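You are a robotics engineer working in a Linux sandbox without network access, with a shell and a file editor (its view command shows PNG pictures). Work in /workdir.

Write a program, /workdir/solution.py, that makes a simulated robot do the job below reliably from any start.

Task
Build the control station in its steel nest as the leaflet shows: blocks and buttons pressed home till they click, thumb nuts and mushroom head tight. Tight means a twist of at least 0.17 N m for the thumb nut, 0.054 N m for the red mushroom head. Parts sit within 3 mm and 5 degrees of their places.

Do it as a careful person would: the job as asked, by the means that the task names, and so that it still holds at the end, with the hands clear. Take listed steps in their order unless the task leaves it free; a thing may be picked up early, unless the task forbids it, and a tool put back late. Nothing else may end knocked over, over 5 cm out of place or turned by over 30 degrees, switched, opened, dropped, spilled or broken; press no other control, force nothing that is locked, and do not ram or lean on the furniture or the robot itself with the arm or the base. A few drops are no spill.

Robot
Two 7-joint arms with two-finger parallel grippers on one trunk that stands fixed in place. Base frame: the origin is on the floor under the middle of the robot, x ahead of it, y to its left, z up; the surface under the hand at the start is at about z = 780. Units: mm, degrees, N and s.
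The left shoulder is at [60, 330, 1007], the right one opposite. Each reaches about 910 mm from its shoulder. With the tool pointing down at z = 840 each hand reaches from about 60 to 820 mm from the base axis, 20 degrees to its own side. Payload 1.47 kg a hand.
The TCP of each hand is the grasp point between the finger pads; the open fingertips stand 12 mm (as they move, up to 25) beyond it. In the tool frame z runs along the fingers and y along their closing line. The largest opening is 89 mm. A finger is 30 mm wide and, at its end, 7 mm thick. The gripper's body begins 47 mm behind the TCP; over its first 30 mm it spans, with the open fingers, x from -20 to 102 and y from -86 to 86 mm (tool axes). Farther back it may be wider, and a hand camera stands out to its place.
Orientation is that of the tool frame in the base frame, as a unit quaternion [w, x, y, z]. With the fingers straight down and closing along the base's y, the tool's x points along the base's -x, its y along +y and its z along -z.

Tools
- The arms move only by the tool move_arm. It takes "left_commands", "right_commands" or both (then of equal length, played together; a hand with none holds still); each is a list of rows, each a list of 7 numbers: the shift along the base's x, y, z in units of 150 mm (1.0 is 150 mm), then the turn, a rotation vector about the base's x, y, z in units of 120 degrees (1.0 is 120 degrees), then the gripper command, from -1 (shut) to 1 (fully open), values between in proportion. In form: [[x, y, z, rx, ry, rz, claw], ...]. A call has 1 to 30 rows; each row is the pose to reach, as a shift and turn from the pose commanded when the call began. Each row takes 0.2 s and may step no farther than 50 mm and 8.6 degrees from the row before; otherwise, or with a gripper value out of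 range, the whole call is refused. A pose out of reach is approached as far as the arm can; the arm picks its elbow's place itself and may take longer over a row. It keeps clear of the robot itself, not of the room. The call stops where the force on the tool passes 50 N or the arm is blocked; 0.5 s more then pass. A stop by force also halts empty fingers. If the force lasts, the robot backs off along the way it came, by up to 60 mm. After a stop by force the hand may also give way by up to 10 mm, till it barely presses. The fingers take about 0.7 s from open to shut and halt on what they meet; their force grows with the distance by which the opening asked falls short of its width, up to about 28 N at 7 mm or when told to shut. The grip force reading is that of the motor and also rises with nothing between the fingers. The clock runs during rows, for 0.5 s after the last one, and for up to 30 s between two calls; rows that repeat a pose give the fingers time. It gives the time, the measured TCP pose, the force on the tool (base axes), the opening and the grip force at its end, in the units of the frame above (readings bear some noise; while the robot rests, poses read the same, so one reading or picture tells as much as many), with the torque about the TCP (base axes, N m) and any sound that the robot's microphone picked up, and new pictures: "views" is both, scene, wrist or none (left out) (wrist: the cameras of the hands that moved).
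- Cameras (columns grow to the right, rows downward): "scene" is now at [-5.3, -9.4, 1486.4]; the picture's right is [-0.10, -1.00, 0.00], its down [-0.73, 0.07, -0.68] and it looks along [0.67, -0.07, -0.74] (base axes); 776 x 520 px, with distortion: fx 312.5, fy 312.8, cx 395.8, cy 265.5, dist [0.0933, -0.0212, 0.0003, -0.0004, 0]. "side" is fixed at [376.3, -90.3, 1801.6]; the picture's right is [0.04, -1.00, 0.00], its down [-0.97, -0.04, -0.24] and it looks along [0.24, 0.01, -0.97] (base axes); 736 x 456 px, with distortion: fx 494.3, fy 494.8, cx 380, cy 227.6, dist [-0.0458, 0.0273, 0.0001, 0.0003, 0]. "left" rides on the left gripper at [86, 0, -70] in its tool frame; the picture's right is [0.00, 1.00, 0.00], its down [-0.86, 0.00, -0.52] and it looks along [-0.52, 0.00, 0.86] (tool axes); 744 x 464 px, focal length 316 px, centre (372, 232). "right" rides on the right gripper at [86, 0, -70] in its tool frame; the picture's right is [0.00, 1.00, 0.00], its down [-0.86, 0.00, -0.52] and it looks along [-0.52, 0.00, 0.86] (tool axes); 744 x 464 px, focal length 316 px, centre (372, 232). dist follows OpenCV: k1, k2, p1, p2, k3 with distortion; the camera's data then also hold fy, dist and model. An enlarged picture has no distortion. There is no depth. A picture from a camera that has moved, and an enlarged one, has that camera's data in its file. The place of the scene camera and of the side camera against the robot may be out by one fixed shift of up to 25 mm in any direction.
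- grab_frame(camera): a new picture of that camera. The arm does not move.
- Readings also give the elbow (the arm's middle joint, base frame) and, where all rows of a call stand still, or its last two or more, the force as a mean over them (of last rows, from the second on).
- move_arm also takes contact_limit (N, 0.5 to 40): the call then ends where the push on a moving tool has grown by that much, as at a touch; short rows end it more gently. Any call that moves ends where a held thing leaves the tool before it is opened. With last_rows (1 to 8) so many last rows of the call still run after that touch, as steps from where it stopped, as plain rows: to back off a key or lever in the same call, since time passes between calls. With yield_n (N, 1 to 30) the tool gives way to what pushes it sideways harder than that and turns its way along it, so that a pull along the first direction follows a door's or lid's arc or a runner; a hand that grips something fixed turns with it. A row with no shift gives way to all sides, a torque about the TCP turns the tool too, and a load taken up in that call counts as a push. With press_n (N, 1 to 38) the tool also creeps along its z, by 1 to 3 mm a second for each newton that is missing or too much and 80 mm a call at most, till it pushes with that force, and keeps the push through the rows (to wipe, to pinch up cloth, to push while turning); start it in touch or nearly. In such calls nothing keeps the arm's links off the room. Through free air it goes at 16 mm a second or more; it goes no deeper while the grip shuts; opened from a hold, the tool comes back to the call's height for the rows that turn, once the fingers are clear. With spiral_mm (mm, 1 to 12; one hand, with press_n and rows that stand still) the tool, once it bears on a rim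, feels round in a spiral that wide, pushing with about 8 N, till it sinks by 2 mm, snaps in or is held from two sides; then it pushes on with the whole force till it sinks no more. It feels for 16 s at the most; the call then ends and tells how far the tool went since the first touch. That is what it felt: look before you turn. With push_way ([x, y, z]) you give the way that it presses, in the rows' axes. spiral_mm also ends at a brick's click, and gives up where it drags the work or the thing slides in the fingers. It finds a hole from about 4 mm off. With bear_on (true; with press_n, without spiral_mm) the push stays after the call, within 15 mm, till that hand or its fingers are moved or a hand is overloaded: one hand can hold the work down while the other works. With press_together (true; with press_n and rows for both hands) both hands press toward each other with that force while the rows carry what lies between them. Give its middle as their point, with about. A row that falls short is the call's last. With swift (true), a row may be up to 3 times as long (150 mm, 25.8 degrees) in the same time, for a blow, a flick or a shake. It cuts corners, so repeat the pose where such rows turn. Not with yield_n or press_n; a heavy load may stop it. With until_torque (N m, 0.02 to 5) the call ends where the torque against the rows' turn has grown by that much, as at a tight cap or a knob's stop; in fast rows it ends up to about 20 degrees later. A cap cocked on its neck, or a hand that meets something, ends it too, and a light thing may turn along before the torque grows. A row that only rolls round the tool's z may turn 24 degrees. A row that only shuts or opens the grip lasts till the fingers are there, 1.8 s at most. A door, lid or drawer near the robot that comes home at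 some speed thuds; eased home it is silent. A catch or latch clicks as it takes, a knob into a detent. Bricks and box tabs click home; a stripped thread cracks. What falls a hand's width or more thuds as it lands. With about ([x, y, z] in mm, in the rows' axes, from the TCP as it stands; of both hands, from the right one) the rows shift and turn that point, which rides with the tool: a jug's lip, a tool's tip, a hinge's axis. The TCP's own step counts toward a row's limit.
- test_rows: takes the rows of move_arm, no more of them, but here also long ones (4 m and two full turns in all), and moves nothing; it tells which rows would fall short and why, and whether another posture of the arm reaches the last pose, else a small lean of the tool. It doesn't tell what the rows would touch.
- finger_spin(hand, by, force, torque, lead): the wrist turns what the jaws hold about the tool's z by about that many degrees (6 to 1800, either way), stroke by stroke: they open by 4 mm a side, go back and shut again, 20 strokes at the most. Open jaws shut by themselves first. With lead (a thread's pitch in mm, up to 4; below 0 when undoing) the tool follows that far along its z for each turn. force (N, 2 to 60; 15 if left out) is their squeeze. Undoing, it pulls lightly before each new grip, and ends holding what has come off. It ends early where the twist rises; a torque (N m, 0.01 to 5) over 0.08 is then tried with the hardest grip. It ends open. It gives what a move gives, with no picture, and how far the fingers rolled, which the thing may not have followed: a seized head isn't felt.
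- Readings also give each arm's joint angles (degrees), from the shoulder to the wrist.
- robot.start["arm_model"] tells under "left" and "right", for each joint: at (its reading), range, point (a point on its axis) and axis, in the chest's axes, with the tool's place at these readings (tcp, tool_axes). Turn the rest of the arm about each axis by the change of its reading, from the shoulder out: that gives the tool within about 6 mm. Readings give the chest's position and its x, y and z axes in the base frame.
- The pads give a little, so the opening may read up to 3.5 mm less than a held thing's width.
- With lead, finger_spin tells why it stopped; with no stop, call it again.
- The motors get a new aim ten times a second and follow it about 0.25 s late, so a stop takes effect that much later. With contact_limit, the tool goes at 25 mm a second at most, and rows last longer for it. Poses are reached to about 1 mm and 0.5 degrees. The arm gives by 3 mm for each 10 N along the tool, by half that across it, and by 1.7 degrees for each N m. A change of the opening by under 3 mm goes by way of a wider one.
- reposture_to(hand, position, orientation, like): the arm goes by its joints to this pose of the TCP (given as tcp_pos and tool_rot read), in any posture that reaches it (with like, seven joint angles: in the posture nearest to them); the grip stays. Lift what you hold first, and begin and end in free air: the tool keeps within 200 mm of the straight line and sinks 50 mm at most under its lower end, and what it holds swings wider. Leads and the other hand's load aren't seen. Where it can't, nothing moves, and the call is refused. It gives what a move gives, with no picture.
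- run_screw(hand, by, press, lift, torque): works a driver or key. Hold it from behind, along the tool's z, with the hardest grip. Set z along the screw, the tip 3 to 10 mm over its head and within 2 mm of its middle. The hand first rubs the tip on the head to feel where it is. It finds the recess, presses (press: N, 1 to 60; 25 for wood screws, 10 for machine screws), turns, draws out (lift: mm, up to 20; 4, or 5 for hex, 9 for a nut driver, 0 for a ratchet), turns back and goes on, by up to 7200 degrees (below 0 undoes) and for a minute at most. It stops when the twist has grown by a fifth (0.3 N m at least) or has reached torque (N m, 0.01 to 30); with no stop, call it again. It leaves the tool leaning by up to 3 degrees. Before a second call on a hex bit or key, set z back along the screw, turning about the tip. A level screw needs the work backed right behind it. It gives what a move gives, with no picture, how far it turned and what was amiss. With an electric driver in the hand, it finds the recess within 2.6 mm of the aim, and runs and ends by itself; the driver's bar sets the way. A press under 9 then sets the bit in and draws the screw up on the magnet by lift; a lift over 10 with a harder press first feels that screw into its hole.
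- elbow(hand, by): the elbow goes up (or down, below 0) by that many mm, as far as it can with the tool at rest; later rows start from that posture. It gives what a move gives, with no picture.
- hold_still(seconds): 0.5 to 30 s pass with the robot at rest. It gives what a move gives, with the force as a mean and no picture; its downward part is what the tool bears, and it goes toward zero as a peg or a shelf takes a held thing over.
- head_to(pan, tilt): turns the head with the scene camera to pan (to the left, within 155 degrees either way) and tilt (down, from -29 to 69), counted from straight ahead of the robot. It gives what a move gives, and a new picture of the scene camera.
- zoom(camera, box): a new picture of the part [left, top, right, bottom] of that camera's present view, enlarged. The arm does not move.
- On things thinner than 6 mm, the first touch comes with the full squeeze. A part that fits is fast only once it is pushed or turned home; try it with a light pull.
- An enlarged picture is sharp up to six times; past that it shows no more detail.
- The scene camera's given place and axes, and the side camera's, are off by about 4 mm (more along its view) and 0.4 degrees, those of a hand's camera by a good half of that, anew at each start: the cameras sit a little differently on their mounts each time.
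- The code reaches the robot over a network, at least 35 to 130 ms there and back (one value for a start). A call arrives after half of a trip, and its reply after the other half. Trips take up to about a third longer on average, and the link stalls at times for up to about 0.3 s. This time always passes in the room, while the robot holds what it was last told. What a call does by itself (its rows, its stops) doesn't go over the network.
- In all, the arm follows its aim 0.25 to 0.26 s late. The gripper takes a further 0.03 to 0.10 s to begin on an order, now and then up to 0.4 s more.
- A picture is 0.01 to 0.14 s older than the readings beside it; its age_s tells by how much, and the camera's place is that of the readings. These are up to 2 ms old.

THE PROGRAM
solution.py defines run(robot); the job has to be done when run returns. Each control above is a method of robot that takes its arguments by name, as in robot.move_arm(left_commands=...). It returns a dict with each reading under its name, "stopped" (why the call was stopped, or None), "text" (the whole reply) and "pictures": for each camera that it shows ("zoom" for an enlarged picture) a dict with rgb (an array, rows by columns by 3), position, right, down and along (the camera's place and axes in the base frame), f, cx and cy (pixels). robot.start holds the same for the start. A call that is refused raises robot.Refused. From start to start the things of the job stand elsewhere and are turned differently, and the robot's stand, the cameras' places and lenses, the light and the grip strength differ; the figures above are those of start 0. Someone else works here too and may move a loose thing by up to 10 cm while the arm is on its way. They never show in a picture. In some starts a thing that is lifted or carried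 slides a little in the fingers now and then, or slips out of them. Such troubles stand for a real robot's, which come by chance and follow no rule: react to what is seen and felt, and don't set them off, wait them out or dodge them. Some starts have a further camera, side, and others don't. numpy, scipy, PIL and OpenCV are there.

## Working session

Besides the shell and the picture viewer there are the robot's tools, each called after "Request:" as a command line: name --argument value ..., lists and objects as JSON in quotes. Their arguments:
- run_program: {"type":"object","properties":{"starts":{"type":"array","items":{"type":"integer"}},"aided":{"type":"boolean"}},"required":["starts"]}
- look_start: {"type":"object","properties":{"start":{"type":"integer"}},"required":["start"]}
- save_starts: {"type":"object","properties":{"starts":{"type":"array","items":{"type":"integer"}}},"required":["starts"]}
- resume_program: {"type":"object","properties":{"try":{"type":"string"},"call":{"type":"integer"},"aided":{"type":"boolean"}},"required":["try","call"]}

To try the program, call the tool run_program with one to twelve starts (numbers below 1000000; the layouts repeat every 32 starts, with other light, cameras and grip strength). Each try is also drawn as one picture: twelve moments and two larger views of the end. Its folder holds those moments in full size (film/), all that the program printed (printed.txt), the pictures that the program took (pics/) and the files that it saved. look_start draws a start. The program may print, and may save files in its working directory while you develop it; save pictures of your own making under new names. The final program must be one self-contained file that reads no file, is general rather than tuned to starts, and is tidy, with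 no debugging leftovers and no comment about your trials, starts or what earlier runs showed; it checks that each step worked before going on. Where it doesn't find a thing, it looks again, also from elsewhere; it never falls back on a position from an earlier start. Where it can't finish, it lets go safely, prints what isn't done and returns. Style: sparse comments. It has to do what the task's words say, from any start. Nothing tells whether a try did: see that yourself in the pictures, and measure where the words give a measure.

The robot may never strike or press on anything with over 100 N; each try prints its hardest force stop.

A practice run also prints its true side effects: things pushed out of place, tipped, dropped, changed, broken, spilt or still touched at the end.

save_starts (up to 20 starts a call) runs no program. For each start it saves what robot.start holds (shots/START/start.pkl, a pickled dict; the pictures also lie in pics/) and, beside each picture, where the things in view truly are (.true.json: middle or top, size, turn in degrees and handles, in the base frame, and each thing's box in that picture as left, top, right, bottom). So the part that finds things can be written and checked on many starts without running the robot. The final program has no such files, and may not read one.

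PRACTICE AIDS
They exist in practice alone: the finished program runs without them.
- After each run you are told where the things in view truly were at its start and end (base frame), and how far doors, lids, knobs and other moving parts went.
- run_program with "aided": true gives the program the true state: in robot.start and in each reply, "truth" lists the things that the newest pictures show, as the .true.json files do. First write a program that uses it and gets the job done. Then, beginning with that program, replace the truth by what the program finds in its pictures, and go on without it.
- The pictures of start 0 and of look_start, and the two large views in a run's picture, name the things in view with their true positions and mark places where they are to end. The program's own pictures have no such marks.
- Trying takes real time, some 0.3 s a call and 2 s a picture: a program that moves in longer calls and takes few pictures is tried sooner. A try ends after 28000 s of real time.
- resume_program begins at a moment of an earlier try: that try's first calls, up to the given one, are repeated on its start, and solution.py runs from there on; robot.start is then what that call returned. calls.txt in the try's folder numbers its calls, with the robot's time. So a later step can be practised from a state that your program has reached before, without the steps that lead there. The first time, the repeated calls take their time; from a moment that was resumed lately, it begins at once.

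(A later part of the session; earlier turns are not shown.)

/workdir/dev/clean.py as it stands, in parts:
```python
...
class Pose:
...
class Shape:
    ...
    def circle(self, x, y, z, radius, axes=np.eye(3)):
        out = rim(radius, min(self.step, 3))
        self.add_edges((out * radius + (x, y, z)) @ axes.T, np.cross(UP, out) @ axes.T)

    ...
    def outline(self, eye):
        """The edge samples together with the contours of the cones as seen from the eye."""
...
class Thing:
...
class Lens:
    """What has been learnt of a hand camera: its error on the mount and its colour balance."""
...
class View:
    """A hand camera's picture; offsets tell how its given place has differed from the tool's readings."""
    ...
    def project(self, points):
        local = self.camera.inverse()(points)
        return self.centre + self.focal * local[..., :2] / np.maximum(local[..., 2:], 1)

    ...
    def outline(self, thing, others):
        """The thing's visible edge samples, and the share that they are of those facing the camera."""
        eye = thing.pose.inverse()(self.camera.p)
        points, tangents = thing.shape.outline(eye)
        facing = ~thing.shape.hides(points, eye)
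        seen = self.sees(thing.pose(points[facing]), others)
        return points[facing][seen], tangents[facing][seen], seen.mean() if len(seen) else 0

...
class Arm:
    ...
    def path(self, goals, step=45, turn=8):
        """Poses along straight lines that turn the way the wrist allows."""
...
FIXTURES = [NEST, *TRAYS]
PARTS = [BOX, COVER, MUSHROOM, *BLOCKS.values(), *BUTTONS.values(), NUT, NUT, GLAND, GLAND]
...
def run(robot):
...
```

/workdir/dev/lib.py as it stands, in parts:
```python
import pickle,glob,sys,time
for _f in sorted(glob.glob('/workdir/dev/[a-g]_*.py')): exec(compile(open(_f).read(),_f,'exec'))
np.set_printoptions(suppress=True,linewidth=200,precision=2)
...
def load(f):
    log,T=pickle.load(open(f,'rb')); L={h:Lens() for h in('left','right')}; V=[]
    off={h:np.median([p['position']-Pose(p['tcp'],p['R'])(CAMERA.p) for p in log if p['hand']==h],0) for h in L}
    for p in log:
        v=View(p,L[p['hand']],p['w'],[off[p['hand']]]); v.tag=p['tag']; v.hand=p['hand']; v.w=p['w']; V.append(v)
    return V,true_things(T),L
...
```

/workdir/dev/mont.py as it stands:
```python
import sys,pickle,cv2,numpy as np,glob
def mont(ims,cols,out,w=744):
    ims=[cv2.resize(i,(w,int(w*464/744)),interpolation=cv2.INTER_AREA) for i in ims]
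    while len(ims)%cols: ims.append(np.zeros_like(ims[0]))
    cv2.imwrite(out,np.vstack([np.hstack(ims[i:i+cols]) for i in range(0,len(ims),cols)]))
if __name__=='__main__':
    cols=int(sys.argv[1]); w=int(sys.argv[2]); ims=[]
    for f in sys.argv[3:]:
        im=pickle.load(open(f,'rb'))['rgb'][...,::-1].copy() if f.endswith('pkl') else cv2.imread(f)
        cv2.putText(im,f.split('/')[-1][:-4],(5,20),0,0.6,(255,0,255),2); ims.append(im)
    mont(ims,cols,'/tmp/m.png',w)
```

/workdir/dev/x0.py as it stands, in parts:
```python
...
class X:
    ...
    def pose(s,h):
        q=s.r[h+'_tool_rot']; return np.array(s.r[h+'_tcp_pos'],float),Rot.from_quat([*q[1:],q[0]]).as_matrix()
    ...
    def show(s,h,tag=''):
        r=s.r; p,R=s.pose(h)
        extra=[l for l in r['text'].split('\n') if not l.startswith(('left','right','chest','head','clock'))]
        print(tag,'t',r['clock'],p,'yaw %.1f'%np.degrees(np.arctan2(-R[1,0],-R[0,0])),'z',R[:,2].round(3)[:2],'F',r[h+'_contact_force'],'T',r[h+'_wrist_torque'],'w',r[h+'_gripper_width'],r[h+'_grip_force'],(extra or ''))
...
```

```bash
cd /workdir; grep -v "MOVE OFF\|inhand\|moved" runs/013_start14/log.txt | cut -c1-170 | sed -n '112,400p'
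```

```text
[ 322 c213]   press 8 [ 0.6 -0.1 16.1] -> [1.  0.1 0.6] F [-1.6  0.   4.4] w 20.2
[ 324 c216]   base #64 box sc 0.63 [563.1 129.6 789.1] err xy [ 0.1 -0.3] foot -1.1 yaw -0.2 tilt 0.1/0
[ 324 c216]   verify #64 gland sc 0.76 [563.9 234.3 798.9] err xy [-0.1  0.4] foot -0.1 yaw -0.2 tilt 0.2/3
[ 324 c216]       off seat [ 0.42  0.23 -0.01]
[ 324 c216] PLAN cover [580. 415. 783.] direct left cost 0.4 w 56 op 72 [0. 0. 6.] lean 0 real 667
[ 327 c218]   confirm #65 cover sc 0.87 [580.2 415.2 783.5] err xy [0.2 0.2] foot -0.6 yaw -0.1 tilt 0.0/0
[ 331 c220]   feel False [-0.7  0.6  2.3] j [-19.0, 22.7, 10.3, 114.5, -6.0, 43.3, -95.3] posture [454. -99.]
[ 332 c222]   load #66 cover sc 0.85 [578.7 415.5 783.5] err xy [-0.3  0.5] foot -0.6 yaw -0.1 tilt 0.0/0
[ 338 c225]   load #67 cover sc 0.78 [493.3 130.9 868.8] err xy [-0.7 -0.1] foot -0.6 yaw -0.2 tilt 0.0/0
[ 338 c225]   base #67 box sc 0.31 [563.1 129.2 789.1] err xy [ 0.  -0.8] foot -1.1 yaw -0.1 tilt 0.1/0
[ 344 c230]   settle 4 [ 0.1 -0.8  0.2] [-0.2 -0.1  0.4]
[ 344 c231]   load #68 cover sc 0.79 [563.3 128.5 839.5] err xy [0.3 0.5] foot -0.8 yaw 0.3 tilt 0.0/0
[ 347 c232]   press 3 [ 0.1 -0.9 20.2] -> [ 0.2 -0.1  9.6] F [ 0.4  0.5 -0.6] w 55.8
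[ 349 c233]   press 8 [ 0.2 -0.1  9.6] -> [ 0.8 -0.1  0.3] F [-1.9  1.8  7. ] w 55.8
[ 352 c236]   base #69 box sc 0.00 [563.1 129.2 789.1] err xy [0.  0.2] foot -1.1 yaw -0.1 tilt 0.1/0
[ 352 c236]   verify #69 cover sc 0.84 [563.6 129.1 819.2] err xy [-0.4  0.1] foot -0.9 yaw 0.2 tilt 0.1/0
[ 352 c236]       off seat [ 0.52 -0.15  0.12]
[ 352 c236] PLAN thumb nut [461.  96. 779.] direct left cost 0.2 w 24 op 36 [0. 0. 5.] lean 0 real 712
[ 355 c238]   confirm #70 thumb nut sc 0.96 [460.3  95.9 779.4] err xy [-0.7 -0.1] foot -0.6 yaw 0.0 tilt 0.0/0
[ 359 c240]   feel False [ 1.6 -0.5  0.3] j [11.1, 14.1, 19.3, 128.8, -7.4, 38.2, 5.4] posture [393.  -0.]
[ 360 c242]   load #71 thumb nut sc 0.94 [460.3  96.  779.6] err xy [-0.7  0. ] foot -0.4 yaw 0.0 tilt 0.0/1
[ 364 c245]   load #72 thumb nut sc 0.92 [565.8 208.8 881.8] err xy [-0.2 -0.3] foot -0.2 yaw 0.0 tilt 0.0/1
[ 364 c245]   base #72 cover sc 0.75 [563.2 128.2 819.2] err xy [-0.8 -0.8] foot -0.9 yaw 0.6 tilt 0.1/0
[ 369 c250]   settle 4 [-1.2  0.5  1. ] [ 0.3 -0.   0.1]
[ 369 c251]   load #73 thumb nut sc 0.94 [560.8 208.8 859.1] err xy [-1.2 -0.2] foot -0.9 yaw 0.0 tilt 0.0/1
[ 371 c252]   press 3 [-1.2  0.6 18. ] -> [-1.2  0.7 14. ] F [-0.9  0.3  3.4] w 24.6
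[ 374 c255]   load #74 thumb nut sc 0.92 [561.6 208.4 881.8] err xy [-0.3  0.4] foot -0.2 yaw 0.0 tilt 0.0/0
[ 374 c255]   base #74 cover sc 0.75 [563.4 128.3 819.2] err xy [-0.6 -0.7] foot -0.9 yaw 0.8 tilt 0.1/0
[ 378 c259]   settle 3 [0.  0.1 0. ] [ 0.3 -0.  -0.1]
[ 378 c260]   load #75 thumb nut sc 0.95 [562.1 208.3 858. ] err xy [-0.9  0.3] foot -0.0 yaw 0.0 tilt 0.0/1
[ 380 c261]   press 3 [-0.1  0.2 17. ] -> [0.3 0.5 9.2] F [-0.6  3.4  0.8] w 24.6
[ 383 c264]   base #76 cover sc 0.81 [563.4 128.4 819.2] err xy [ 0.4 -0.6] foot -0.9 yaw 1.3 tilt 0.1/0
[ 383 c264]   verify #76 thumb nut sc 0.87 [562.  209.2 847.1] err xy [-0.  -0.8] foot -0.9 yaw 0.0 tilt 0.1/0
[ 383 c264]       off seat [0.35 0.84 6.03]
[ 388 c266]   feel False [-0.3  1.1  0.7] j [15.2, 14.3, -1.8, 114.3, 0.4, 51.2, 144.7] posture [454. 145.]
[ 391 c269]   settle 1 [-0.2 -0.5 -0.1] [-0.1  0.2 -0. ]
[ 396 c271]   roll 290 did 281.2 [562.3 209.2 876.2] T [-0.04 -0.02  0.03] F [ 0.6  4.5 -0.4] w 23.9
[ 403 c275]   settle 2 [ 0.1 -0.8 -0.3] [0.2 0.1 0.1]
[ 407 c277]   roll 290 did 281.1 [562.6 209.1 876.5] T [ 0.08 -0.12 -0.01] F [2.9 1.9 0.8] w 23.8
[ 414 c281]   settle 2 [-0.  -1.  -0.3] [-0.1  0.   0.2]
[ 418 c283]   roll 290 did 280.9 [562.8 209.1 875.9] T [ 0.01 -0.02  0.01] F [1.2 3.1 1. ] w 24.1
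[ 424 c286]   settle 1 [ 0.1 -0.3 -0.4] [ 0.   0.1 -0.1]
[ 428 c288]   roll 290 did 280.8 [562.5 209.4 874.4] T [-0.04 -0.09 -0.01] F [1.5 2.4 0.1] w 24.0
[ 435 c292]   settle 2 [-0.2  0.4 -0.3] [-0.2  0.1 -0.3]
[ 439 c294]   roll 290 did 280.6 [561.6 209.1 873.8] T [-0.02 -0.17  0.01] F [2.  2.6 0. ] w 23.7
[ 444 c297]   settle 1 [ 0.2 -0.1 -0.5] [0.3 0.  0.2]
[ 449 c299]   roll 290 did 280.9 [562.4 208.9 872.9] T [ 0.01 -0.13  0.08] F [ 2.9  3.4 -0.6] w 24.1
[ 455 c303]   settle 2 [-0.4  0.7  0.2] [ 0.2  0.1 -0. ]
[ 460 c305]   roll 290 did 280.8 [562.3 209.1 871.6] T [ 0.    0.04 -0.02] F [0.1 3.3 0. ] w 24.2
[ 465 c308]   settle 1 [-0.4 -0.4 -0.3] [-0.   0.3 -0. ]
[ 469 c310]    > move_arm ['stopped in row 9 (left hand): the torque grew by the amount asked; the commanded pose is now the measured one']
[ 469 c310]   roll 290 did 148.3 [561.4 210.  871. ] T [ 0.03  0.02 -0.1 ] F [0.9 3.2 0. ] w 23.5
[ 473 c314]   settle 2 [ 0.6 -1.3 -0. ] [ 0.2 -0.1 -0.1]
[ 475 c316]   roll 2 did 2.2 [561.8 208.1 871.5] T [-0.02  0.04  0.17] F [-1.1  0.6  2.3] w 24.1
[ 476 c317]   roll 2 did 2.1 [561.8 208.2 871.5] T [-0.06  0.03  0.16] F [ 0.1  0.3 -0.6] w 24.1
[ 477 c318]   roll 2 did 2.5 [561.6 208.4 871.5] T [ 0.   -0.01  0.25] F [ 0.5 -1.9  0.7] w 24.1
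[ 478 c319]   roll 2 did 2.3 [561.6 208.9 871.4] T [-0.01  0.01  0.23] F [-0.4 -1.   0.5] w 24.1
[ 478 c320]   roll 2 did 2.6 [561.7 209.1 871.4] T [-0.01 -0.01  0.32] F [-0.6 -0.5 -0.6] w 24.5
[ 481 c323]   base #77 cover sc 0.69 [563.3 128.7 819.2] err xy [ 0.3 -0.3] foot -0.9 yaw -0.0 tilt 0.1/0
[ 481 c323]   verify #77 thumb nut sc 0.85 [563.6 209.6 841.1] err xy [-0.4 -0.4] foot -0.9 yaw 0.0 tilt 0.1/0
[ 481 c323]       off seat [ 0.26  0.88 -0.01]
[ 481 c323] PLAN thumb nut [665. 213. 779.] direct left cost 0.2 w 24 op 36 [0. 0. 5.] lean 0 real 915
[ 483 c325]   confirm #78 thumb nut sc 0.89 [664.7 213.6 779.5] err xy [-0.3 -0.4] foot -0.5 yaw 0.0 tilt 0.0/0
[ 487 c327]   feel False [ 0.   0.6 -0.1] j [3.2, 38.5, 9.7, 89.6, -7.8, 52.6, 0.2] posture [542.  -4.]
[ 488 c329]   load #79 thumb nut sc 0.95 [664.3 214.2 779.5] err xy [-0.7  0.2] foot -0.5 yaw 0.0 tilt 0.0/1
[ 492 c332]   load #80 thumb nut sc 0.94 [563.4  49.4 885.2] err xy [-0.6  0.4] foot 0.2 yaw 0.0 tilt 0.0/1
[ 492 c332]   base #80 cover sc 0.73 [562.5 129.9 819.2] err xy [-0.5  0.9] foot -0.9 yaw -0.7 tilt 0.1/0
[ 494 c334]   settle 1 [-0.1 -0.3 -0.8] [-0.2 -0.1  0.1]
[ 494 c335]   load #81 thumb nut sc 0.96 [561.4  49.2 857.5] err xy [-0.6  0.3] foot -0.5 yaw 0.0 tilt 0.0/1
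[ 497 c336]   press 3 [-0.  -0.4 16.2] -> [ 0.3 -0.2  7.9] F [ 0.1  1.2 -0.1] w 24.9
[ 499 c339]   base #82 cover sc 0.78 [562.6 129.2 819.2] err xy [-0.4  0.2] foot -0.9 yaw -0.3 tilt 0.1/0
[ 499 c339]   verify #82 thumb nut sc 0.87 [562.1  49.4 847.3] err xy [-0.9 -0.5] foot -0.7 yaw 0.0 tilt 0.1/0
[ 499 c339]       off seat [-0.06  0.24  6.05]
[ 504 c341]   feel False [-0.4 -0.  -0.4] j [32.8, 24.9, -4.2, 99.2, 2.1, 55.8, 143.6] posture [511. 145.]
[ 507 c344]   settle 1 [-0.3  0.1  0.2] [-0.1 -0.2  0.1]
[ 512 c346]   roll 290 did 272.7 [562.3  49.2 876.1] T [0.   0.03 0.04] F [-2.1  0.8  0.6] w 24.7
[ 518 c350]   settle 2 [ 0.1 -0.8  0.3] [-0.1 -0.1 -0.3]
[ 523 c352]   roll 290 did 272.4 [562.8  49.2 875.7] T [-0.02 -0.02  0.02] F [-1.3  3.   0.4] w 24.8
[ 529 c356]   settle 2 [-0.1 -0.2  0.4] [-0.1  0.1 -0. ]
[ 534 c358]   roll 290 did 272.1 [562.7  49.3 875.3] T [ 0.03  0.   -0.02] F [ 0.2 -0.6  0.2] w 24.5
[ 540 c362]   settle 2 [-1.  -0.3  1. ] [-0.2 -0.  -0.3]
[ 545 c364]   roll 290 did 272.3 [562.5  49.7 874.5] T [-0.01 -0.05 -0.02] F [-0.1  0.2  0.7] w 25.0
[ 550 c367]   settle 1 [-0.4  0.3  0.7] [-0.1 -0.1  0.1]
[ 555 c369]   roll 290 did 271.9 [562.4  49.4 874. ] T [-0.01  0.   -0.01] F [-1.   1.2 -0.2] w 24.8
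[ 561 c373]   settle 2 [ 0.4  0.6 -0.1] [0.1 0.2 0. ]
[ 566 c375]   roll 290 did 271.6 [561.9  49.2 872.7] T [-0.01 -0.03 -0.05] F [-1.6  2.5 -0.4] w 24.3
[ 571 c378]   settle 1 [-0.2 -0.5  0.1] [-0.2 -0.  -0.2]
[ 576 c380]   roll 290 did 272.1 [562.9  49.6 872.7] T [0.02 0.01 0.02] F [ 0.3  2.  -0.4] w 24.1
[ 581 c383]   settle 1 [-0.3  0.3  0.3] [ 0.1  0.1 -0.2]
[ 585 c385]    > move_arm ['stopped in row 8 (left hand): the torque grew by the amount asked; the commanded pose is now the measured one']
[ 585 c385]   roll 290 did 130.2 [562.3  49.6 871.8] T [-0.04  0.04 -0.03] F [ 1.2  1.1 -0.7] w 23.9
[ 588 c388]   settle 1 [-0.1  0.2 -0.2] [ 0.1 -0.2 -0.3]
[ 590 c390]   roll 2 did 1.8 [562.1  49.4 871.7] T [-0.01  0.01  0.16] F [ 0.4 -0.6 -0.1] w 24.7
[ 591 c391]   roll 2 did 2.4 [562.   49.4 871.7] T [0.03 0.01 0.12] F [ 0.2 -0.4 -0.8] w 24.7
[ 592 c392]   roll 2 did 2.6 [561.9  49.5 872. ] T [-0.04 -0.02  0.03] F [-0.3 -0.5 -0.5] w 24.7
[ 593 c393]   roll 2 did 2.5 [562.1  49.5 872.6] T [0.   0.01 0.01] F [0.7 0.  1.2] w 24.5
[ 594 c394]   roll 2 did 2.4 [562.7  49.2 872.2] T [0.   0.   0.02] F [0.1 0.2 0.2] w 24.5
[ 594 c395]   roll 2 did 2.2 [562.5  49.2 872.4] T [-0.03  0.   -0.01] F [0.2 0.8 1.2] w 24.1
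[ 595 c396]   roll 2 did 2.2 [562.2  49.3 872.3] T [-0.02  0.03  0.14] F [-0.3  1.1  0.1] w 24.1
[ 596 c397]   roll 2 did 2.2 [562.5  49.2 872.1] T [0.04 0.03 0.19] F [-2.2  0.8  0. ] w 23.7
[ 597 c398]   roll 2 did 2.1 [562.6  49.2 872.2] T [0.03 0.02 0.23] F [-1.7  1.2  0.3] w 24.2
[ 598 c399]   roll 2 did 2.5 [562.5  49.3 872.2] T [-0.04  0.03  0.22] F [-1.1  0.6  0.6] w 24.2
[ 598 c400]   roll 2 did 2.3 [562.7  49.3 872.3] T [0.04 0.06 0.24] F [-1.2  2.3 -0.2] w 24.2
[ 599 c401]   roll 2 did 2.1 [562.4  49.3 872.3] T [-0.02 -0.03  0.29] F [-0.6  2.6 -0.6] w 24.2
[ 603 c404]   base #83 cover sc 0.73 [563.3 128.5 819.2] err xy [ 0.3 -0.4] foot -0.9 yaw -1.2 tilt 0.1/0
[ 603 c404]   verify #83 thumb nut sc 0.90 [562.5  49.  841.3] err xy [-0.5  0. ] foot -0.7 yaw 0.0 tilt 0.0/0
[ 603 c404]       off seat [ 0.94  0.41 -0.  ]
[ 603 c404] PLAN run button [ 617. -223.  783.] direct right cost 4.1 w 29 op 41 [ 0.  0. 16.] lean 12 real 1086
[ 611 c407]   confirm #84 run button sc 0.78 [ 616.4 -223.3  783.5] err xy [-0.6 -0.3] foot -0.6 yaw 0.0 tilt 0.0/0
[ 614 c409]   feel False [-0.2  1.4  0.1] j [-20.6, 25.2, 32.3, 117.6, -23.3, 30.7, 12.0] posture [438.   5.]
[ 616 c411]   load #85 run button sc 0.70 [ 617.1 -222.2  784.4] err xy [-0.2 -0.2] foot 0.1 yaw 0.0 tilt 1.4/0
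[ 621 c414]   load #86 run button sc 0.37 [565.2 170.1 873. ] err xy [0.2 0.1] foot 1.0 yaw 0.0 tilt 0.0/2
[ 621 c414]   base #86 cover sc 0.64 [562.9 128.4 819.2] err xy [-0.1 -0.6] foot -0.9 yaw -0.6 tilt 0.0/0
[ 627 c419]   settle 4 [ 0.7  0.4 -0.6] [0.2 0.1 0.2]
[ 627 c420]   load #87 run button sc 0.37 [563.7 170.4 843.6] err xy [-0.3 -0.6] foot 0.6 yaw 0.0 tilt 0.0/2
[ 629 c421]   press 3 [ 0.6  0.5 12.4] -> [0.4 0.7 1.7] F [ 0.8 -0.3  3.6] w 28.4
[ 631 c422]    > move_arm ['heard: snap']
[ 631 c422]   press 14 [0.4 0.7 1.7] -> [0.6 0.8 1. ] F [-3.9 -5.8 13.2] w 28.4
[ 635 c425]   base #88 cover sc 0.74 [563.3 128.7 819.2] err xy [-0.7 -0.3] foot -0.9 yaw -0.4 tilt 0.0/0
[ 635 c425]   verify #88 run button sc 0.61 [563.3 170.4 831.3] err xy [-0.7 -0.6] foot -0.7 yaw 0.0 tilt 0.1/0
[ 635 c425]       off seat [-0.29 -0.3   0.16]
[ 635 c425] PLAN pilot lens [646. 122. 779.] direct left cost 0.8 w 29 op 41 [ 0.   0.  13.5] lean 0 real 1140
[ 642 c428]   confirm(free) #89 pilot lens sc 0.76 [643.8 122.9 780. ] err xy [-0.6  0.2] foot -1.2 yaw 0.0 tilt 6.9/0
[ 646 c430]   feel False [-0.5  2.  -0.8] j [14.4, 44.8, 7.4, 75.8, -6.0, 66.7, 8.1] posture [581.   5.]
[ 647 c432]   load #90 pilot lens sc 0.70 [644.1 124.3 780.5] err xy [-1.3 -0.4] foot -0.7 yaw 0.0 tilt 6.8/0
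[ 651 c435]   load #91 pilot lens sc 0.61 [560.9 130.1 871.2] err xy [-0.5  2.1] foot 0.4 yaw 0.0 tilt 4.7/7
[ 651 c435]   base #91 cover sc 0.85 [563.5 129.5 819.2] err xy [-0.5  0.6] foot -0.9 yaw -0.2 tilt 0.0/0
[ 657 c440]   settle 4 [ 0.2  1.1 -0.1] [-0.1 -0.2  0. ]
[ 657 c441]   load #92 pilot lens sc 0.55 [563.7 130.4 844.1] err xy [-1.3  1.4] foot 2.1 yaw 0.0 tilt 0.0/12
[ 659 c442]   press 3 [ 0.4  1.1 12.9] -> [0.3 1.1 7.1] F [-0.9  0.5  3.5] w 29.0
[ 662 c443]    > move_arm ['heard: snap']
[ 662 c443]   press 14 [0.3 1.1 7.1] -> [-0.2  0.6 -0.8] F [-8.2  2.5 14.3] w 29.0
[ 664 c446]   base #93 cover sc 0.83 [563.8 128.9 819.2] err xy [-0.2 -0.1] foot -0.9 yaw -0.2 tilt 0.0/0
[ 664 c446]   verify #93 pilot lens sc 0.79 [563.4 129.3 831.3] err xy [-0.6  0.3] foot -0.7 yaw 0.0 tilt 0.0/0
[ 664 c446]       off seat [-0.33  0.34  0.08]
[ 664 c446] PLAN stop actuator [696. 137. 779.] direct left cost 0.8 w 29 op 41 [ 0.   0.  13.5] lean 0 real 1198
[ 667 c448]   confirm #94 stop actuator sc 0.88 [695.3 137.8 779.5] err xy [-0.7 -0.2] foot -0.5 yaw 0.0 tilt 0.0/1
[ 671 c450]   feel False [ 0.9  0.  -0.8] j [12.8, 47.9, 6.1, 71.8, -5.2, 60.6, 4.5] posture [591.   2.]
[ 672 c452]   load #95 stop actuator sc 0.82 [695.  138.  779.6] err xy [-1.  0.] foot -0.4 yaw 0.0 tilt 0.0/1
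[ 676 c455]   load #96 stop actuator sc 0.71 [562.5  87.6 872.8] err xy [-0.4  0.6] foot -0.3 yaw 0.0 tilt 0.0/1
[ 676 c455]   base #96 cover sc 0.84 [563.7 128.9 819.2] err xy [-0.3 -0.1] foot -0.9 yaw -0.1 tilt 0.0/0
[ 682 c460]   settle 4 [-0.  -0.3  0.1] [ 0.1 -0.2 -0. ]
[ 682 c461]   load #97 stop actuator sc 0.62 [563.7  86.4 844.4] err xy [-0.3  0.4] foot -0.6 yaw 0.0 tilt 0.0/1
[ 684 c462]   press 3 [ 0.1 -0.2 13.1] -> [0.1 0.2 3.8] F [ 0.9  0.1 -0.1] w 28.6
[ 686 c463]    > move_arm ['heard: snap']
[ 686 c463]   press 14 [0.1 0.2 3.8] -> [-0.1  0.4 -0. ] F [-6.2  3.8 13.3] w 28.8
[ 689 c466]   base #98 cover sc 0.90 [563.7 129.  819.2] err xy [-0.3 -0. ] foot -0.9 yaw -0.1 tilt 0.0/0
[ 689 c466]   verify #98 stop actuator sc 0.61 [563.4  87.  831.4] err xy [-0.6 -0. ] foot -0.6 yaw 0.0 tilt 0.0/0
[ 689 c466]       off seat [-0.15  0.01  0.12]
[ 689 c466] PLAN mushroom head [ 656. -152.  783.] direct right cost 2.8 w 40 op 52 [ 7.   0.  11.5] lean 0 real 1258
[ 697 c469]   confirm #99 mushroom head sc 0.79 [ 655.3 -152.2  783.4] err xy [-0.7 -0.2] foot 0.4 yaw 0.0 tilt 0.0/4
[ 701 c471]   feel False [ 1.2 -3.1 -1.8] j [-2.2, 39.8, 23.8, 89.3, -18.4, 54.8, 28.0] posture [542. -17.]
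[ 702 c473]   load #100 mushroom head sc 0.55 [ 663.  -153.4  792.7] err xy [5.3 1.6] foot 8.5 yaw 0.0 tilt 9.1/7
[ 707 c476]   load #101 mushroom head sc 0.53 [564.7  87.2 901.2] err xy [3.7 6.3] foot 8.2 yaw 0.0 tilt 0.0/6
[ 707 c476]   base #101 stop actuator sc 0.62 [563.3  86.2 831.4] err xy [-0.7 -0.8] foot -0.6 yaw 0.0 tilt 0.0/0
[ 707 c476] TROUBLE it cannot be put in with this hold
[ 713 c479]   load #102 mushroom head sc 0.50 [429.6 159.8 835.3] err xy [-6.4 -2.2] foot 7.3 yaw 0.0 tilt 0.0/6
[ 716 c480]    > move_arm ["stopped in row 12 (right hand): the force on the tool changed by as much as was asked; the commanded pose now lies on the row's line, as far a
[ 716 c480]   feel True [-0.3  0.8 10.8] j [15.4, 49.1, 51.8, 92.0, -53.5, 59.3, -94.7] posture [524. 121.]
[ 716 c480] TROUBLE the spot is taken
[ 720 c483]   load #103 mushroom head sc 0.52 [396.7  51.4 835.6] err xy [-7.5 -1.5] foot 8.0 yaw 0.0 tilt 3.7/4
[ 723 c484]    > move_arm ["stopped in row 12 (right hand): the force on the tool changed by as much as was asked; the commanded pose now lies on the row's line, as far a
[ 723 c484]   feel True [-0.7  0.4 10.8] j [-4.7, 31.6, 57.9, 121.7, -54.8, 44.4, -91.2] posture [407. 121.]
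[ 723 c484] TROUBLE the spot is taken
[ 726 c487]   load #104 mushroom head sc 0.52 [327.2 140.9 835.7] err xy [-8.1 -2. ] foot 7.1 yaw 0.0 tilt 3.6/3
[ 730 c488]    > move_arm ["stopped in row 11 (right hand): the force on the tool changed by as much as was asked; the commanded pose now lies on the row's line, as far a
[ 730 c488]   feel True [ 0.8  0.1 10. ] j [15.8, 35.3, 53.2, 113.7, -58.6, 50.9, -76.4] posture [440. 104.]
[ 730 c488] TROUBLE the spot is taken
[ 733 c491]   load #105 mushroom head sc 0.52 [340.1 239.5 834.1] err xy [-8.5 -2.3] foot 6.7 yaw 0.0 tilt 2.0/3
[ 736 c492]    > move_arm ["stopped in row 12 (right hand): the force on the tool changed by as much as was asked; the commanded pose now lies on the row's line, as far a
[ 736 c492]   feel True [ 0.9 -1.3  9.9] j [33.5, 47.8, 46.0, 90.6, -61.0, 59.2, -76.9] posture [527. 101.]
[ 736 c492] TROUBLE the spot is taken
[ 739 c495]   load #106 mushroom head sc 0.56 [367.7 329.7 836.6] err xy [-8.8 -2.3] foot 5.2 yaw 0.0 tilt 2.5/2
[ 742 c496]    > move_arm ["stopped in row 12 (right hand): the force on the tool changed by as much as was asked; the commanded pose now lies on the row's line, as far a
[ 742 c496]   feel True [-0.9  0.3  9.2] j [50.8, 63.8, 39.3, 57.2, -61.3, 67.5, -85.9] posture [615. 102.]
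[ 742 c496] TROUBLE the spot is taken
[ 744 c499]   load #107 mushroom head sc 0.47 [370.7 331.  835.5] err xy [-9.3 -1.9] foot 5.5 yaw 0.0 tilt 0.0/2
[ 748 c500]    > move_arm ["stopped in row 12 (right hand): the force on the tool changed by as much as was asked; the commanded pose now lies on the row's line, as far a
[ 748 c500]   feel True [ 1.  -0.6  9.3] j [51.4, 63.5, 37.7, 57.2, -60.6, 67.0, -85.4] posture [614. 101.]
[ 748 c500] TROUBLE the spot is taken
[ 750 c503]   load #108 mushroom head sc 0.40 [368.4 329.8 834.7] err xy [-9.6 -2.2] foot 4.7 yaw 0.0 tilt 0.0/1
[ 753 c504]    > move_arm ["stopped in row 12 (right hand): the force on the tool changed by as much as was asked; the commanded pose now lies on the row's line, as far a
[ 753 c504]   feel True [0.3 0.5 9.2] j [51.6, 63.2, 36.8, 57.2, -59.4, 66.3, -86.3] posture [615. 102.]
[ 753 c504] TROUBLE the spot is taken
[ 756 c507]   load #109 mushroom head sc 0.40 [369.4 330.  833.6] err xy [-9.7 -2. ] foot 4.5 yaw 0.0 tilt 0.0/1
[ 759 c508]    > move_arm ["stopped in row 12 (right hand): the force on the tool changed by as much as was asked; the commanded pose now lies on the row's line, as far a
[ 759 c508]   feel True [0.2 1.1 9.3] j [52.5, 63.3, 35.7, 56.4, -58.4, 66.3, -86.3] posture [616. 102.]
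[ 759 c508] TROUBLE the spot is taken
[ 761 c511]   load #110 mushroom head sc 0.40 [370.1 329.7 833.9] err xy [-9.9 -2.2] foot 4.9 yaw 0.0 tilt 0.0/1
[ 764 c512]    > move_arm ["stopped in row 12 (right hand): the force on the tool changed by as much as was asked; the commanded pose now lies on the row's line, as far a
[ 764 c512]   feel True [1.1 0.4 8.7] j [52.8, 63.1, 34.7, 56.4, -57.4, 66.1, -86.7] posture [616. 102.]
[ 764 c512] TROUBLE the spot is taken
[ 764 c512] TROUBLE too many tries
[ 773 c514] END real 1401
```

```bash
cd /workdir; cat dev/lib.py; cat > dev/show.py <<'E'
# usage: show.py RUN n1 n2 ... [-r] [-c cols] [-w width] : pictures with the marks drawn
import sys,pickle; sys.path.insert(0,'/workdir/dev')
from lib import *
SH={s.name:s for s in PARTS+FIXTURES}
def load_run(run):
    import glob
    d=glob.glob('/workdir/runs/%s*'%run)[0] if not run.startswith('/') else run
    log,mounts,bench=pickle.load(open(d+'/views.pkl','rb'))[:3]
    lenses={}
    for k,(p,R,g) in mounts.items():
        l=Lens(); l.mount=Pose(p,R); l.gain=g; lenses[k]=l
    return log,lenses,bench
def view_of(e,lenses):
    rgb=cv2.imdecode(np.frombuffer(e['jpg'],np.uint8),1)[...,::-1].copy()
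    p,R=e['given']
    pic=dict(right=R[:,0],down=R[:,1],along=R[:,2],position=p,rgb=rgb,f=e['f'],cx=e['centre'][0]+.5,cy=e['centre'][1]+.5)
    v=View(pic,lenses[e['hand']],e['w'],[np.zeros(3)]); v.n=e['n']; v.truth=e['truth']; v.marks=[(t,Thing(SH[n],Pose(p,R))) for t,n,p,R in e['marks']]
    return v
def drawn(v,things,raw=False):
    im=v.rgb[...,::-1].copy()
    if not raw:
        for i,t in enumerate(things):
            pts=v.outline(t,[o for o in things if o is not t])[0]
            if len(pts):
                for u in v.project(t.pose(pts)): cv2.circle(im,(int(round(u[0])),int(round(u[1]))),1,[(255,0,255),(255,255,0),(0,255,0)][i%3],-1)
    cv2.putText(im,'#%d'%v.n,(5,25),0,0.9,(255,255,255),2)
    return im
def grid(ims,cols,w,out='/tmp/m.png'):
    ims=[cv2.resize(i,(w,int(w*i.shape[0]/i.shape[1])),interpolation=cv2.INTER_AREA) for i in ims]
    h=max(i.shape[0] for i in ims); rows=-(-len(ims)//cols); M=np.zeros((rows*h,cols*w,3),np.uint8)
    for k,i in enumerate(ims): M[k//cols*h:k//cols*h+i.shape[0],k%cols*w:k%cols*w+w]=i
    cv2.imwrite(out,M)
if __name__=='__main__':
    a=sys.argv[1:]; raw='-r' in a; a=[x for x in a if x!='-r']; cols,w=2,744
    if '-c' in a: i=a.index('-c'); cols=int(a[i+1]); del a[i:i+2]
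    if '-w' in a: i=a.index('-w'); w=int(a[i+1]); del a[i:i+2]
    ims=[]
    for x in a:
        if '_' in x: log,lenses,bench=load_run(x); continue
        v=view_of(log[int(x)-1],lenses); ims.append(drawn(v,[t for _,t in v.marks],raw))
    grid(ims,cols,w)
E
python3 dev/show.py 013_start14 99 100 101 85 86 87 89 90 92 -c 3 -w 600
```

```text
import pickle,glob,sys,time
for _f in sorted(glob.glob('/workdir/dev/[a-g]_*.py')): exec(compile(open(_f).read(),_f,'exec'))
np.set_printoptions(suppress=True,linewidth=200,precision=2)
from mont import mont
NAMES={'steel nest':NEST,'station box':BOX,'station cover':COVER,'cable gland':GLAND,'thumb nut':NUT,'red mushroom head':MUSHROOM,'green contact block':BLOCKS[GREEN],'blue lamp block':BLOCKS[BLUE],'red contact block':BLOCKS[RED],'green run button':BUTTONS[GREEN],'blue pilot lens':BUTTONS[BLUE],'stop actuator':BUTTONS[RED],'housing tray':TRAYS[0],'button tray':TRAYS[1]}
def true_things(T):
    return [Thing(NAMES[t['name']],upright([*t['centre'][:2],t['foot_top_z'][0]],t['yaw'])) for t in T if t['name'] in NAMES]
def load(f):
    log,T=pickle.load(open(f,'rb')); L={h:Lens() for h in('left','right')}; V=[]
    off={h:np.median([p['position']-Pose(p['tcp'],p['R'])(CAMERA.p) for p in log if p['hand']==h],0) for h in L}
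    for p in log:
        v=View(p,L[p['hand']],p['w'],[off[p['hand']]]); v.tag=p['tag']; v.hand=p['hand']; v.w=p['w']; V.append(v)
    return V,true_things(T),L
LOGS=sorted(glob.glob('/workdir/runs/01[01]*/log.pkl'))
def draw(v,things,k=1,img=None,others=(),col=(255,0,255)):
    img=cv2.resize(v.rgb[...,::-1],None,fx=k,fy=k,interpolation=cv2.INTER_CUBIC) if img is None else img
    for t in things:
        P=v.outline(t,[o for o in others if o is not t])[0]
        for u in v.project(t.pose(P)): cv2.circle(img,tuple(((u+.5)*k*16-8).astype(int)),18,col,-1,cv2.LINE_AA,4)
    return img
```

View /tmp/m.png

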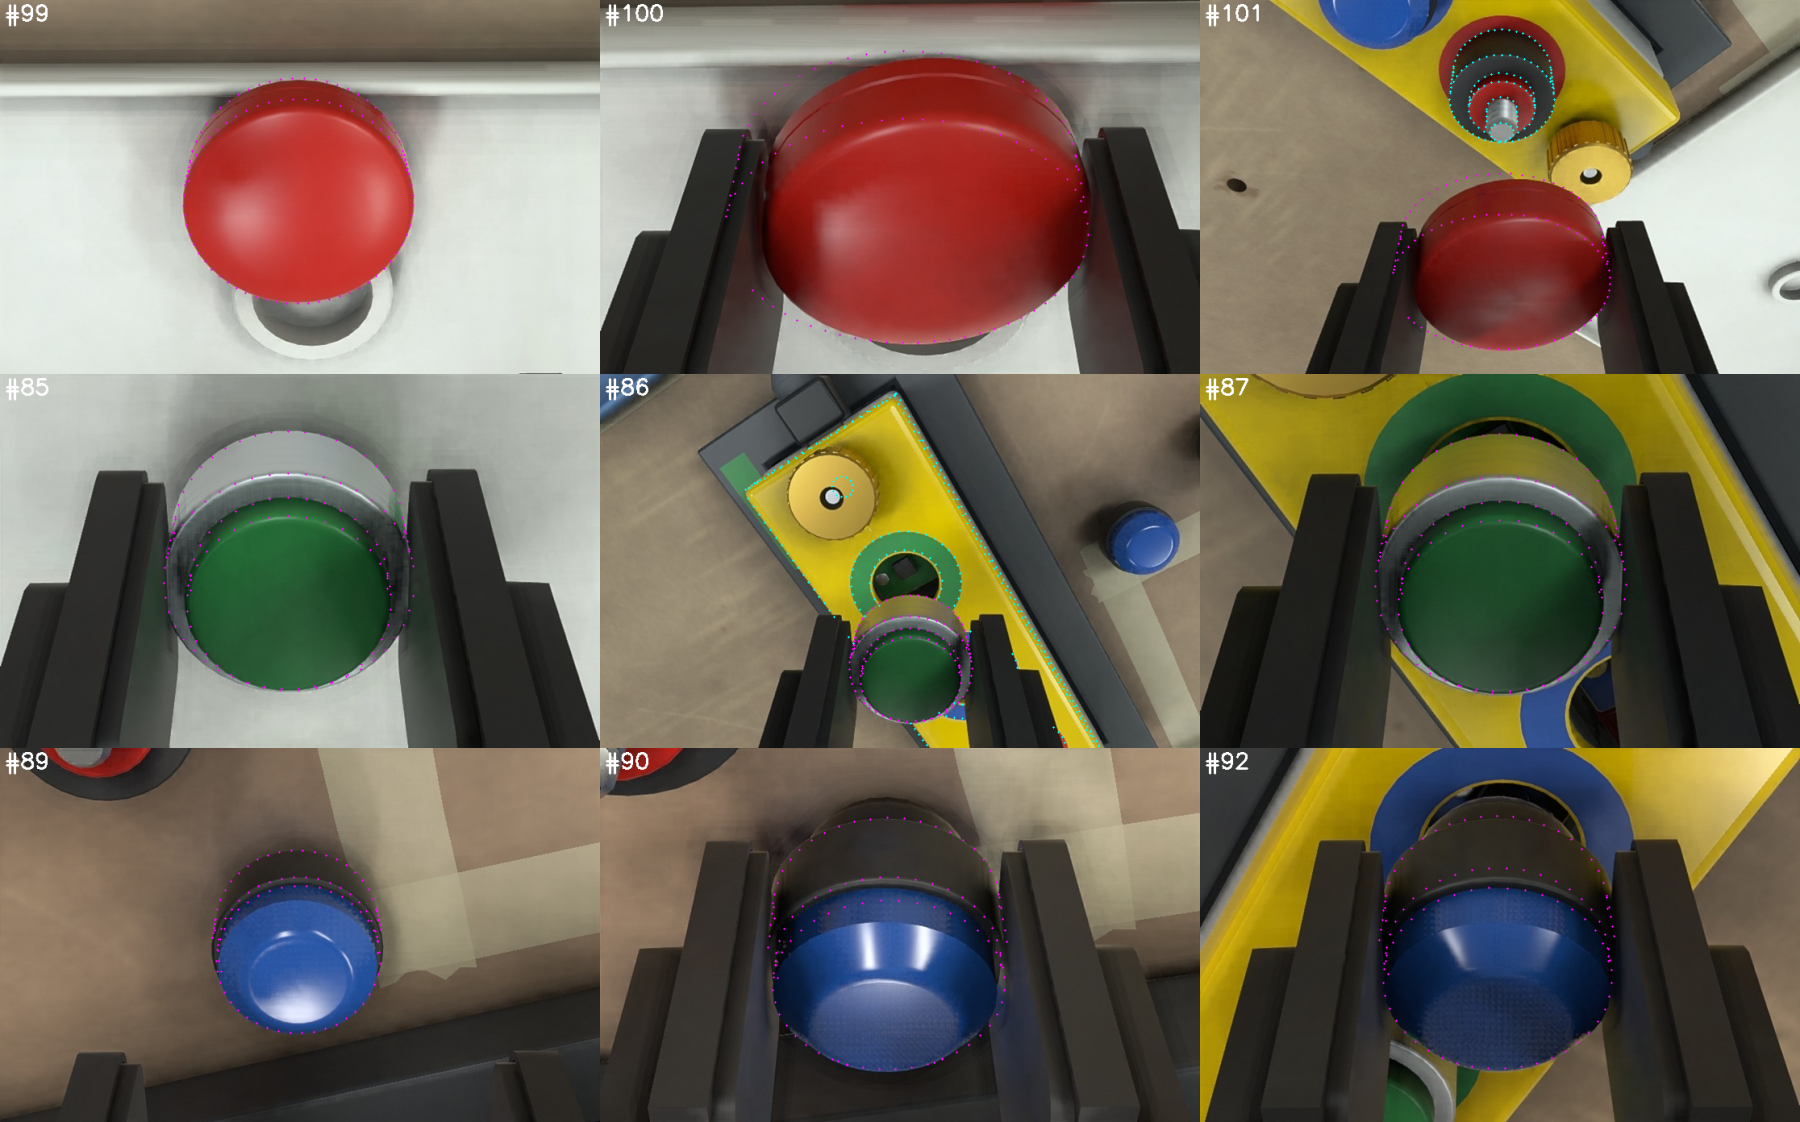

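```bash
cd /workdir; sed -n 104,114p runs/013_start14/calls.txt | cut -c1-400; cat > dev/lg.sh <<'E'
grep -v "MOVE OFF\|inhand\|moved\|off seat" /workdir/runs/$1*/log.txt | cut -c1-${2:-170}
E
sh dev/lg.sh 013_start1/ | head -20; grep -v "MOVE OFF\|inhand\|moved\|off seat" runs/013_start1/log.txt | cut -c1-170 | sed -n '2,200p' | grep -v "load\|base\|settle"
```

```text
104 166.2 s move_arm
105 166.3 s zoom
106 168.3 s move_arm
107 170.5 s move_arm
108 172.2 s move_arm
109 173.6 s move_arm
110 173.6 s zoom
111 178.1 s move_arm
112 178.1 s zoom
113 179.3 s move_arm
114 181.9 s move_arm
[  90 c70]    found housing tray 0.73 [558. 314. 780.] err xy [ 0.2 -1. ] foot 0.0 yaw 0.0 tilt 0.1/0
[  90 c70]    found gland 0.45 [719. 199. 781.] err xy [-4.9 -0.7] foot 0.6 yaw -178.6 tilt 0.0/0
[  90 c70] height 780.62 missing ['red contact block'] clutter 4791 [(array([1.1 , 1.  , 2.73]), array([-0.27,  0.02, -0.25])), (array([ 0.59, -0.75, -0.4 ]), array([ 0.1
[  90 c70]    button tray 0.89 True [ 558. -255.  781.] -90 err xy [ 0.4 -0.5] foot 0.1 yaw -0.0 tilt 0.2/0
[  90 c70]    nest 0.72 True [572.  29. 781.] -88 err xy [-0.3 -0.4] foot 0.4 yaw 0.4 tilt 0.0/0
[  90 c70]    housing tray 0.73 True [558. 314. 780.] 90 err xy [ 0.2 -1. ] foot 0.0 yaw 0.0 tilt 0.1/0
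[  90 c70]    cover 0.65 False [581. 314. 783.] -90 err xy [ 0.4 -0.8] foot -1.7 yaw -0.0 tilt 0.9/0
[  90 c70]    box 0.60 False [490. 314. 783.] -90 err xy [ 0.3 -0.6] foot -1.9 yaw 0.0 tilt 0.5/0
[  90 c70]    mushroom head 0.85 True [ 622. -374.  785.] 0 err xy [ 0.8 -0.7] foot 1.6 yaw 0.0 tilt 0.0/4
[  90 c70]    thumb nut 0.77 True [473.  10. 781.] 0 err xy [ 0.1 -0.7] foot 0.6 yaw 0.0 tilt 0.0/0
[  90 c70]    run button 0.72 True [ 512. -202.  785.] 0 err xy [ 0.3 -0.4] foot 0.6 yaw 0.0 tilt 0.0/0
[  90 c70]    green contact block 0.77 True [468. -43. 781.] 162 err xy [-0.3 -0.4] foot 0.6 yaw -0.2 tilt 0.0/0
[  90 c70]    blue lamp block 0.72 True [ 537. -375.  785.] -12 err xy [ 0.6 -0.1] foot 0.6 yaw -0.6 tilt 0.0/0
[  90 c70]    thumb nut 0.76 True [ 730. -190.  781.] 0 err xy [-0.3 -0. ] foot 0.6 yaw 0.0 tilt 0.0/0
[  90 c70]    stop actuator 0.66 True [ 655. -277.  785.] 0 err xy [ 0.3 -0.3] foot 0.6 yaw 0.0 tilt 0.0/0
[  90 c70]    gland 0.65 False [562. 439. 783.] -11 err xy [ 0.1 -0.6] foot -0.9 yaw -0.1 tilt 2.3/0
[  90 c70]    pilot lens 0.65 True [ 696. -132.  781.] 0 err xy [ 0.7 -0.4] foot 0.6 yaw 0.0 tilt 0.0/0
[  90 c70]    gland 0.45 True [719. 199. 781.] 179 err xy [-4.9 -0.7] foot 0.6 yaw -178.6 tilt 0.0/0
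[  90 c70] PLAN box [490. 314. 783.] direct left cost 1.1 w 56 op 64 [ 0.  0. 13.] lean 0 real 366
[ 130 c75]   confirm #31 box sc 0.55 [490.2 314.1 784.3] err xy [ 0.2 -0.9] foot 0.1 yaw -0.1 tilt 0.1/0
[ 135 c77]   feel False [ 0.5 -0.4 -0.7] j [-25.7, 7.6, 27.6, 136.2, -5.5, 37.1, -83.8] posture [360. -88.]
[ 149 c87]   press 3 [-0.3 -0.  11.2] -> [ 0.7 -0.6  4.6] F [-1.6  1.4  2.9] w 56.1
[ 151 c88]   press 8 [ 0.7 -0.6  4.6] -> [0.5 0.2 1.3] F [-3.9  4.9  8.2] w 56.1
[ 154 c91]   verify #35 box sc 0.60 [572.1  28.  789.5] err xy [ 0.1 -0.8] foot -1.0 yaw 0.4 tilt 0.3/0
[ 154 c91] PLAN green contact block [468. -43. 781.] direct right cost 0.8 w 20 op 27 [ 0.  0. 16.] lean 0 real 424
[ 165 c96]   confirm #36 green contact block sc 0.88 [467.7 -43.1 780.6] err xy [-0.3 -0.1] foot 0.6 yaw 0.1 tilt 0.0/0
[ 169 c98]   feel False [-1.3  2.3 -1.2] j [0.2, 21.3, 36.6, 120.6, -18.2, 43.5, -24.0] posture [427.  37.]
[ 182 c108]   press 3 [ 0.   0.2 10.1] -> [-0.5  0.3  2.6] F [ 0.4 -1.2  1.6] w 20.0
[ 185 c109]    > move_arm ['heard: snap']
[ 185 c109]   press 15 [-0.5  0.3  2.6] -> [0.4 1.1 1.4] F [-2.5 -3.5 13.8] w 20.0
[ 188 c112]   verify #40 green contact block sc 0.81 [568.5  71.4 793.4] err xy [-0.5 -0.6] foot -0.7 yaw 0.0 tilt 0.2/0
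[ 188 c112] PLAN blue lamp block [ 537. -375.  785.] direct right cost 1.3 w 20 op 27 [ 0.  0. 16.] lean 0 real 466
[ 192 c114]   confirm #41 blue lamp block sc 0.87 [ 536.5 -375.1  784.6] err xy [ 0.5 -0.1] foot 0.6 yaw 0.3 tilt 0.0/0
[ 196 c116]   feel False [-0.1 -0.1 -0.1] j [-18.7, 13.7, 13.4, 125.6, -4.7, 41.0, -81.3] posture [408.  85.]
[ 212 c128]    > move_arm ['heard: snap']
[ 212 c128]   press 3 [ 0.2  0.3 10.1] -> [0.6 0.2 1.3] F [-1.  -1.9  2.7] w 20.2
[ 214 c129]   press 15 [0.6 0.2 1.3] -> [0.9 0.2 1.2] F [-4.3 -4.5 14.5] w 20.2
[ 217 c132]   verify #45 blue lamp block sc 0.77 [570.6  29.3 793.6] err xy [-0.4 -0.6] foot -0.5 yaw 0.5 tilt 0.3/0
[ 290 c193] search () {} 3s views [46, 49, 52, 55, 58, 61, 64, 67, 70, 73] missing ['red contact block']
[ 290 c193] search () {'fallen': True} 38s views [46, 49, 52, 55, 58, 61, 64, 67, 70, 73] missing ['red contact block']
[ 393 c255] search () {} 3s views [74, 77, 80, 83, 86, 89, 92, 95, 98, 101] missing []
[ 393 c255]    found red contact block 0.81 [748. -41. 780.] err xy [ 0.5 -0.8] foot 0.2 yaw -1.6 tilt 0.6/0
[ 393 c255] PLAN red contact block [748. -41. 780.] direct right cost 4.2 w 20 op 27 [ 0.  0. 16.] lean 22 real 786
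[ 404 c257]   confirm #102 red contact block sc 0.80 [747.4 -41.1 780.6] err xy [ 0.4 -1.1] foot 0.6 yaw -0.2 tilt 0.0/0
[ 410 c259]   feel False [ 0.9 -0.7  1.6] j [11.4, 49.7, 13.4, 76.6, -2.1, 34.1, -22.9] posture [580.  28.]
[ 424 c271]   press 3 [ 0.4  0.1 10.4] -> [0.3 0.8 1.7] F [0.  1.4 2. ] w 19.9
[ 426 c272]    > move_arm ['heard: snap']
[ 426 c272]   press 15 [0.3 0.8 1.7] -> [0.4 0.3 0.6] F [-5.5 -4.6 14.5] w 19.9
[ 430 c275]   verify #106 red contact block sc 0.87 [572.5 -12.7 793.9] err xy [-0.5 -0.7] foot -0.1 yaw 0.7 tilt 0.3/0
[ 430 c275] PLAN gland [719. 200. 781.] direct left cost 0.9 w 20 op 32 [12.  0.  6.] lean 0 real 835
[ 437 c277]    > move_arm ['heard: thud']
[ 437 c278] TROUBLE it is no longer where it was
[ 437 c278]   confirm #107 gland sc 0.41 [719.4 199.7 780.6] err xy [-4.6 -0.3] foot 0.6 yaw -176.6 tilt 0.0/0
[ 440 c280] PLAN gland [562. 438. 785.] direct left cost 5.1 w 20 op 27 [12.  0. 15.] lean 0 real 844
[ 443 c282]   confirm #108 gland sc 0.80 [563.  438.3 784.6] err xy [ 1.  -0.7] foot 0.6 yaw -0.0 tilt 0.0/0
[ 448 c284]   feel False [ 0.5  0.6 -0.4] j [-127.5, -80.2, 87.1, 108.1, 79.8, 89.7, -67.1] posture [455. -23.]
[ 462 c293]   press 3 [-0.5 -0.1 22.6] -> [ 0.1 -0.1 20.7] F [-0.2  0.5  2.8] w 19.9
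[ 471 c300]   press 3 [-0.2  0.1 22.7] -> [-0.1  0.  20.7] F [ 0.2 -0.6  3. ] w 19.9
[ 476 c303]   press 3 [ 1.4  0.4 22.3] -> [ 2.   0.6 20.7] F [-0.1 -0.6  4. ] w 19.9
[ 484 c309]   press 3 [ 0.1  0.5 22.6] -> [ 0.4  0.7 20.8] F [-0.9  0.1  2.8] w 19.9
[ 489 c312]   press 3 [-0.7  0.5 22.2] -> [-0.6  0.3 20.5] F [-1.1  0.2  2.6] w 19.9
[ 497 c318]   press 3 [-0.9  0.  22.5] -> [-0.6 -0.3 20.6] F [-0.9  0.   4. ] w 19.9
[ 505 c324]   press 3 [-0.3 -0.9 22. ] -> [-0.3 -0.7  9.2] F [ 1.1 -0.7 -0.9] w 19.9
[ 507 c325]   press 8 [-0.3 -0.7  9.2] -> [ 0.2 -1.2 -0.1] F [ 0.  -0.1  6.9] w 19.9
[ 510 c328]   verify #114 gland sc 0.67 [575.5 -75.8 800. ] err xy [ 0.5 -0.7] foot 0.9 yaw 0.3 tilt 0.3/3
[ 524 c338] search () {} 4s views [115, 118] missing ['gland']
[ 524 c338] search () {'fallen': True} 8s views [115, 118] missing []
[ 524 c338]    found gland 0.53 [571. 352. 790.] err xy [-144.   157.1] foot -5.5 yaw 37.0 tilt 89.0/0
[ 524 c338] TROUBLE no hand can get hold of it
[ 524 c338] TROUBLE no hand can get hold of it
[ 524 c338] TROUBLE no hand can get hold of it
[ 524 c338] TROUBLE no hand can get hold of it
[ 524 c338] TROUBLE no hand can get hold of it
[ 524 c338] TROUBLE no hand can get hold of it
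[ 524 c338] TROUBLE no hand can get hold of it
[ 524 c338] TROUBLE no hand can get hold of it
[ 524 c338] TROUBLE no hand can get hold of it
[ 524 c338] TROUBLE no hand can get hold of it
[ 524 c338] TROUBLE too many tries
[ 556 c340] END real 991grep: /workdir/runs/013_start1/*/log.txt: No such file or directory
```

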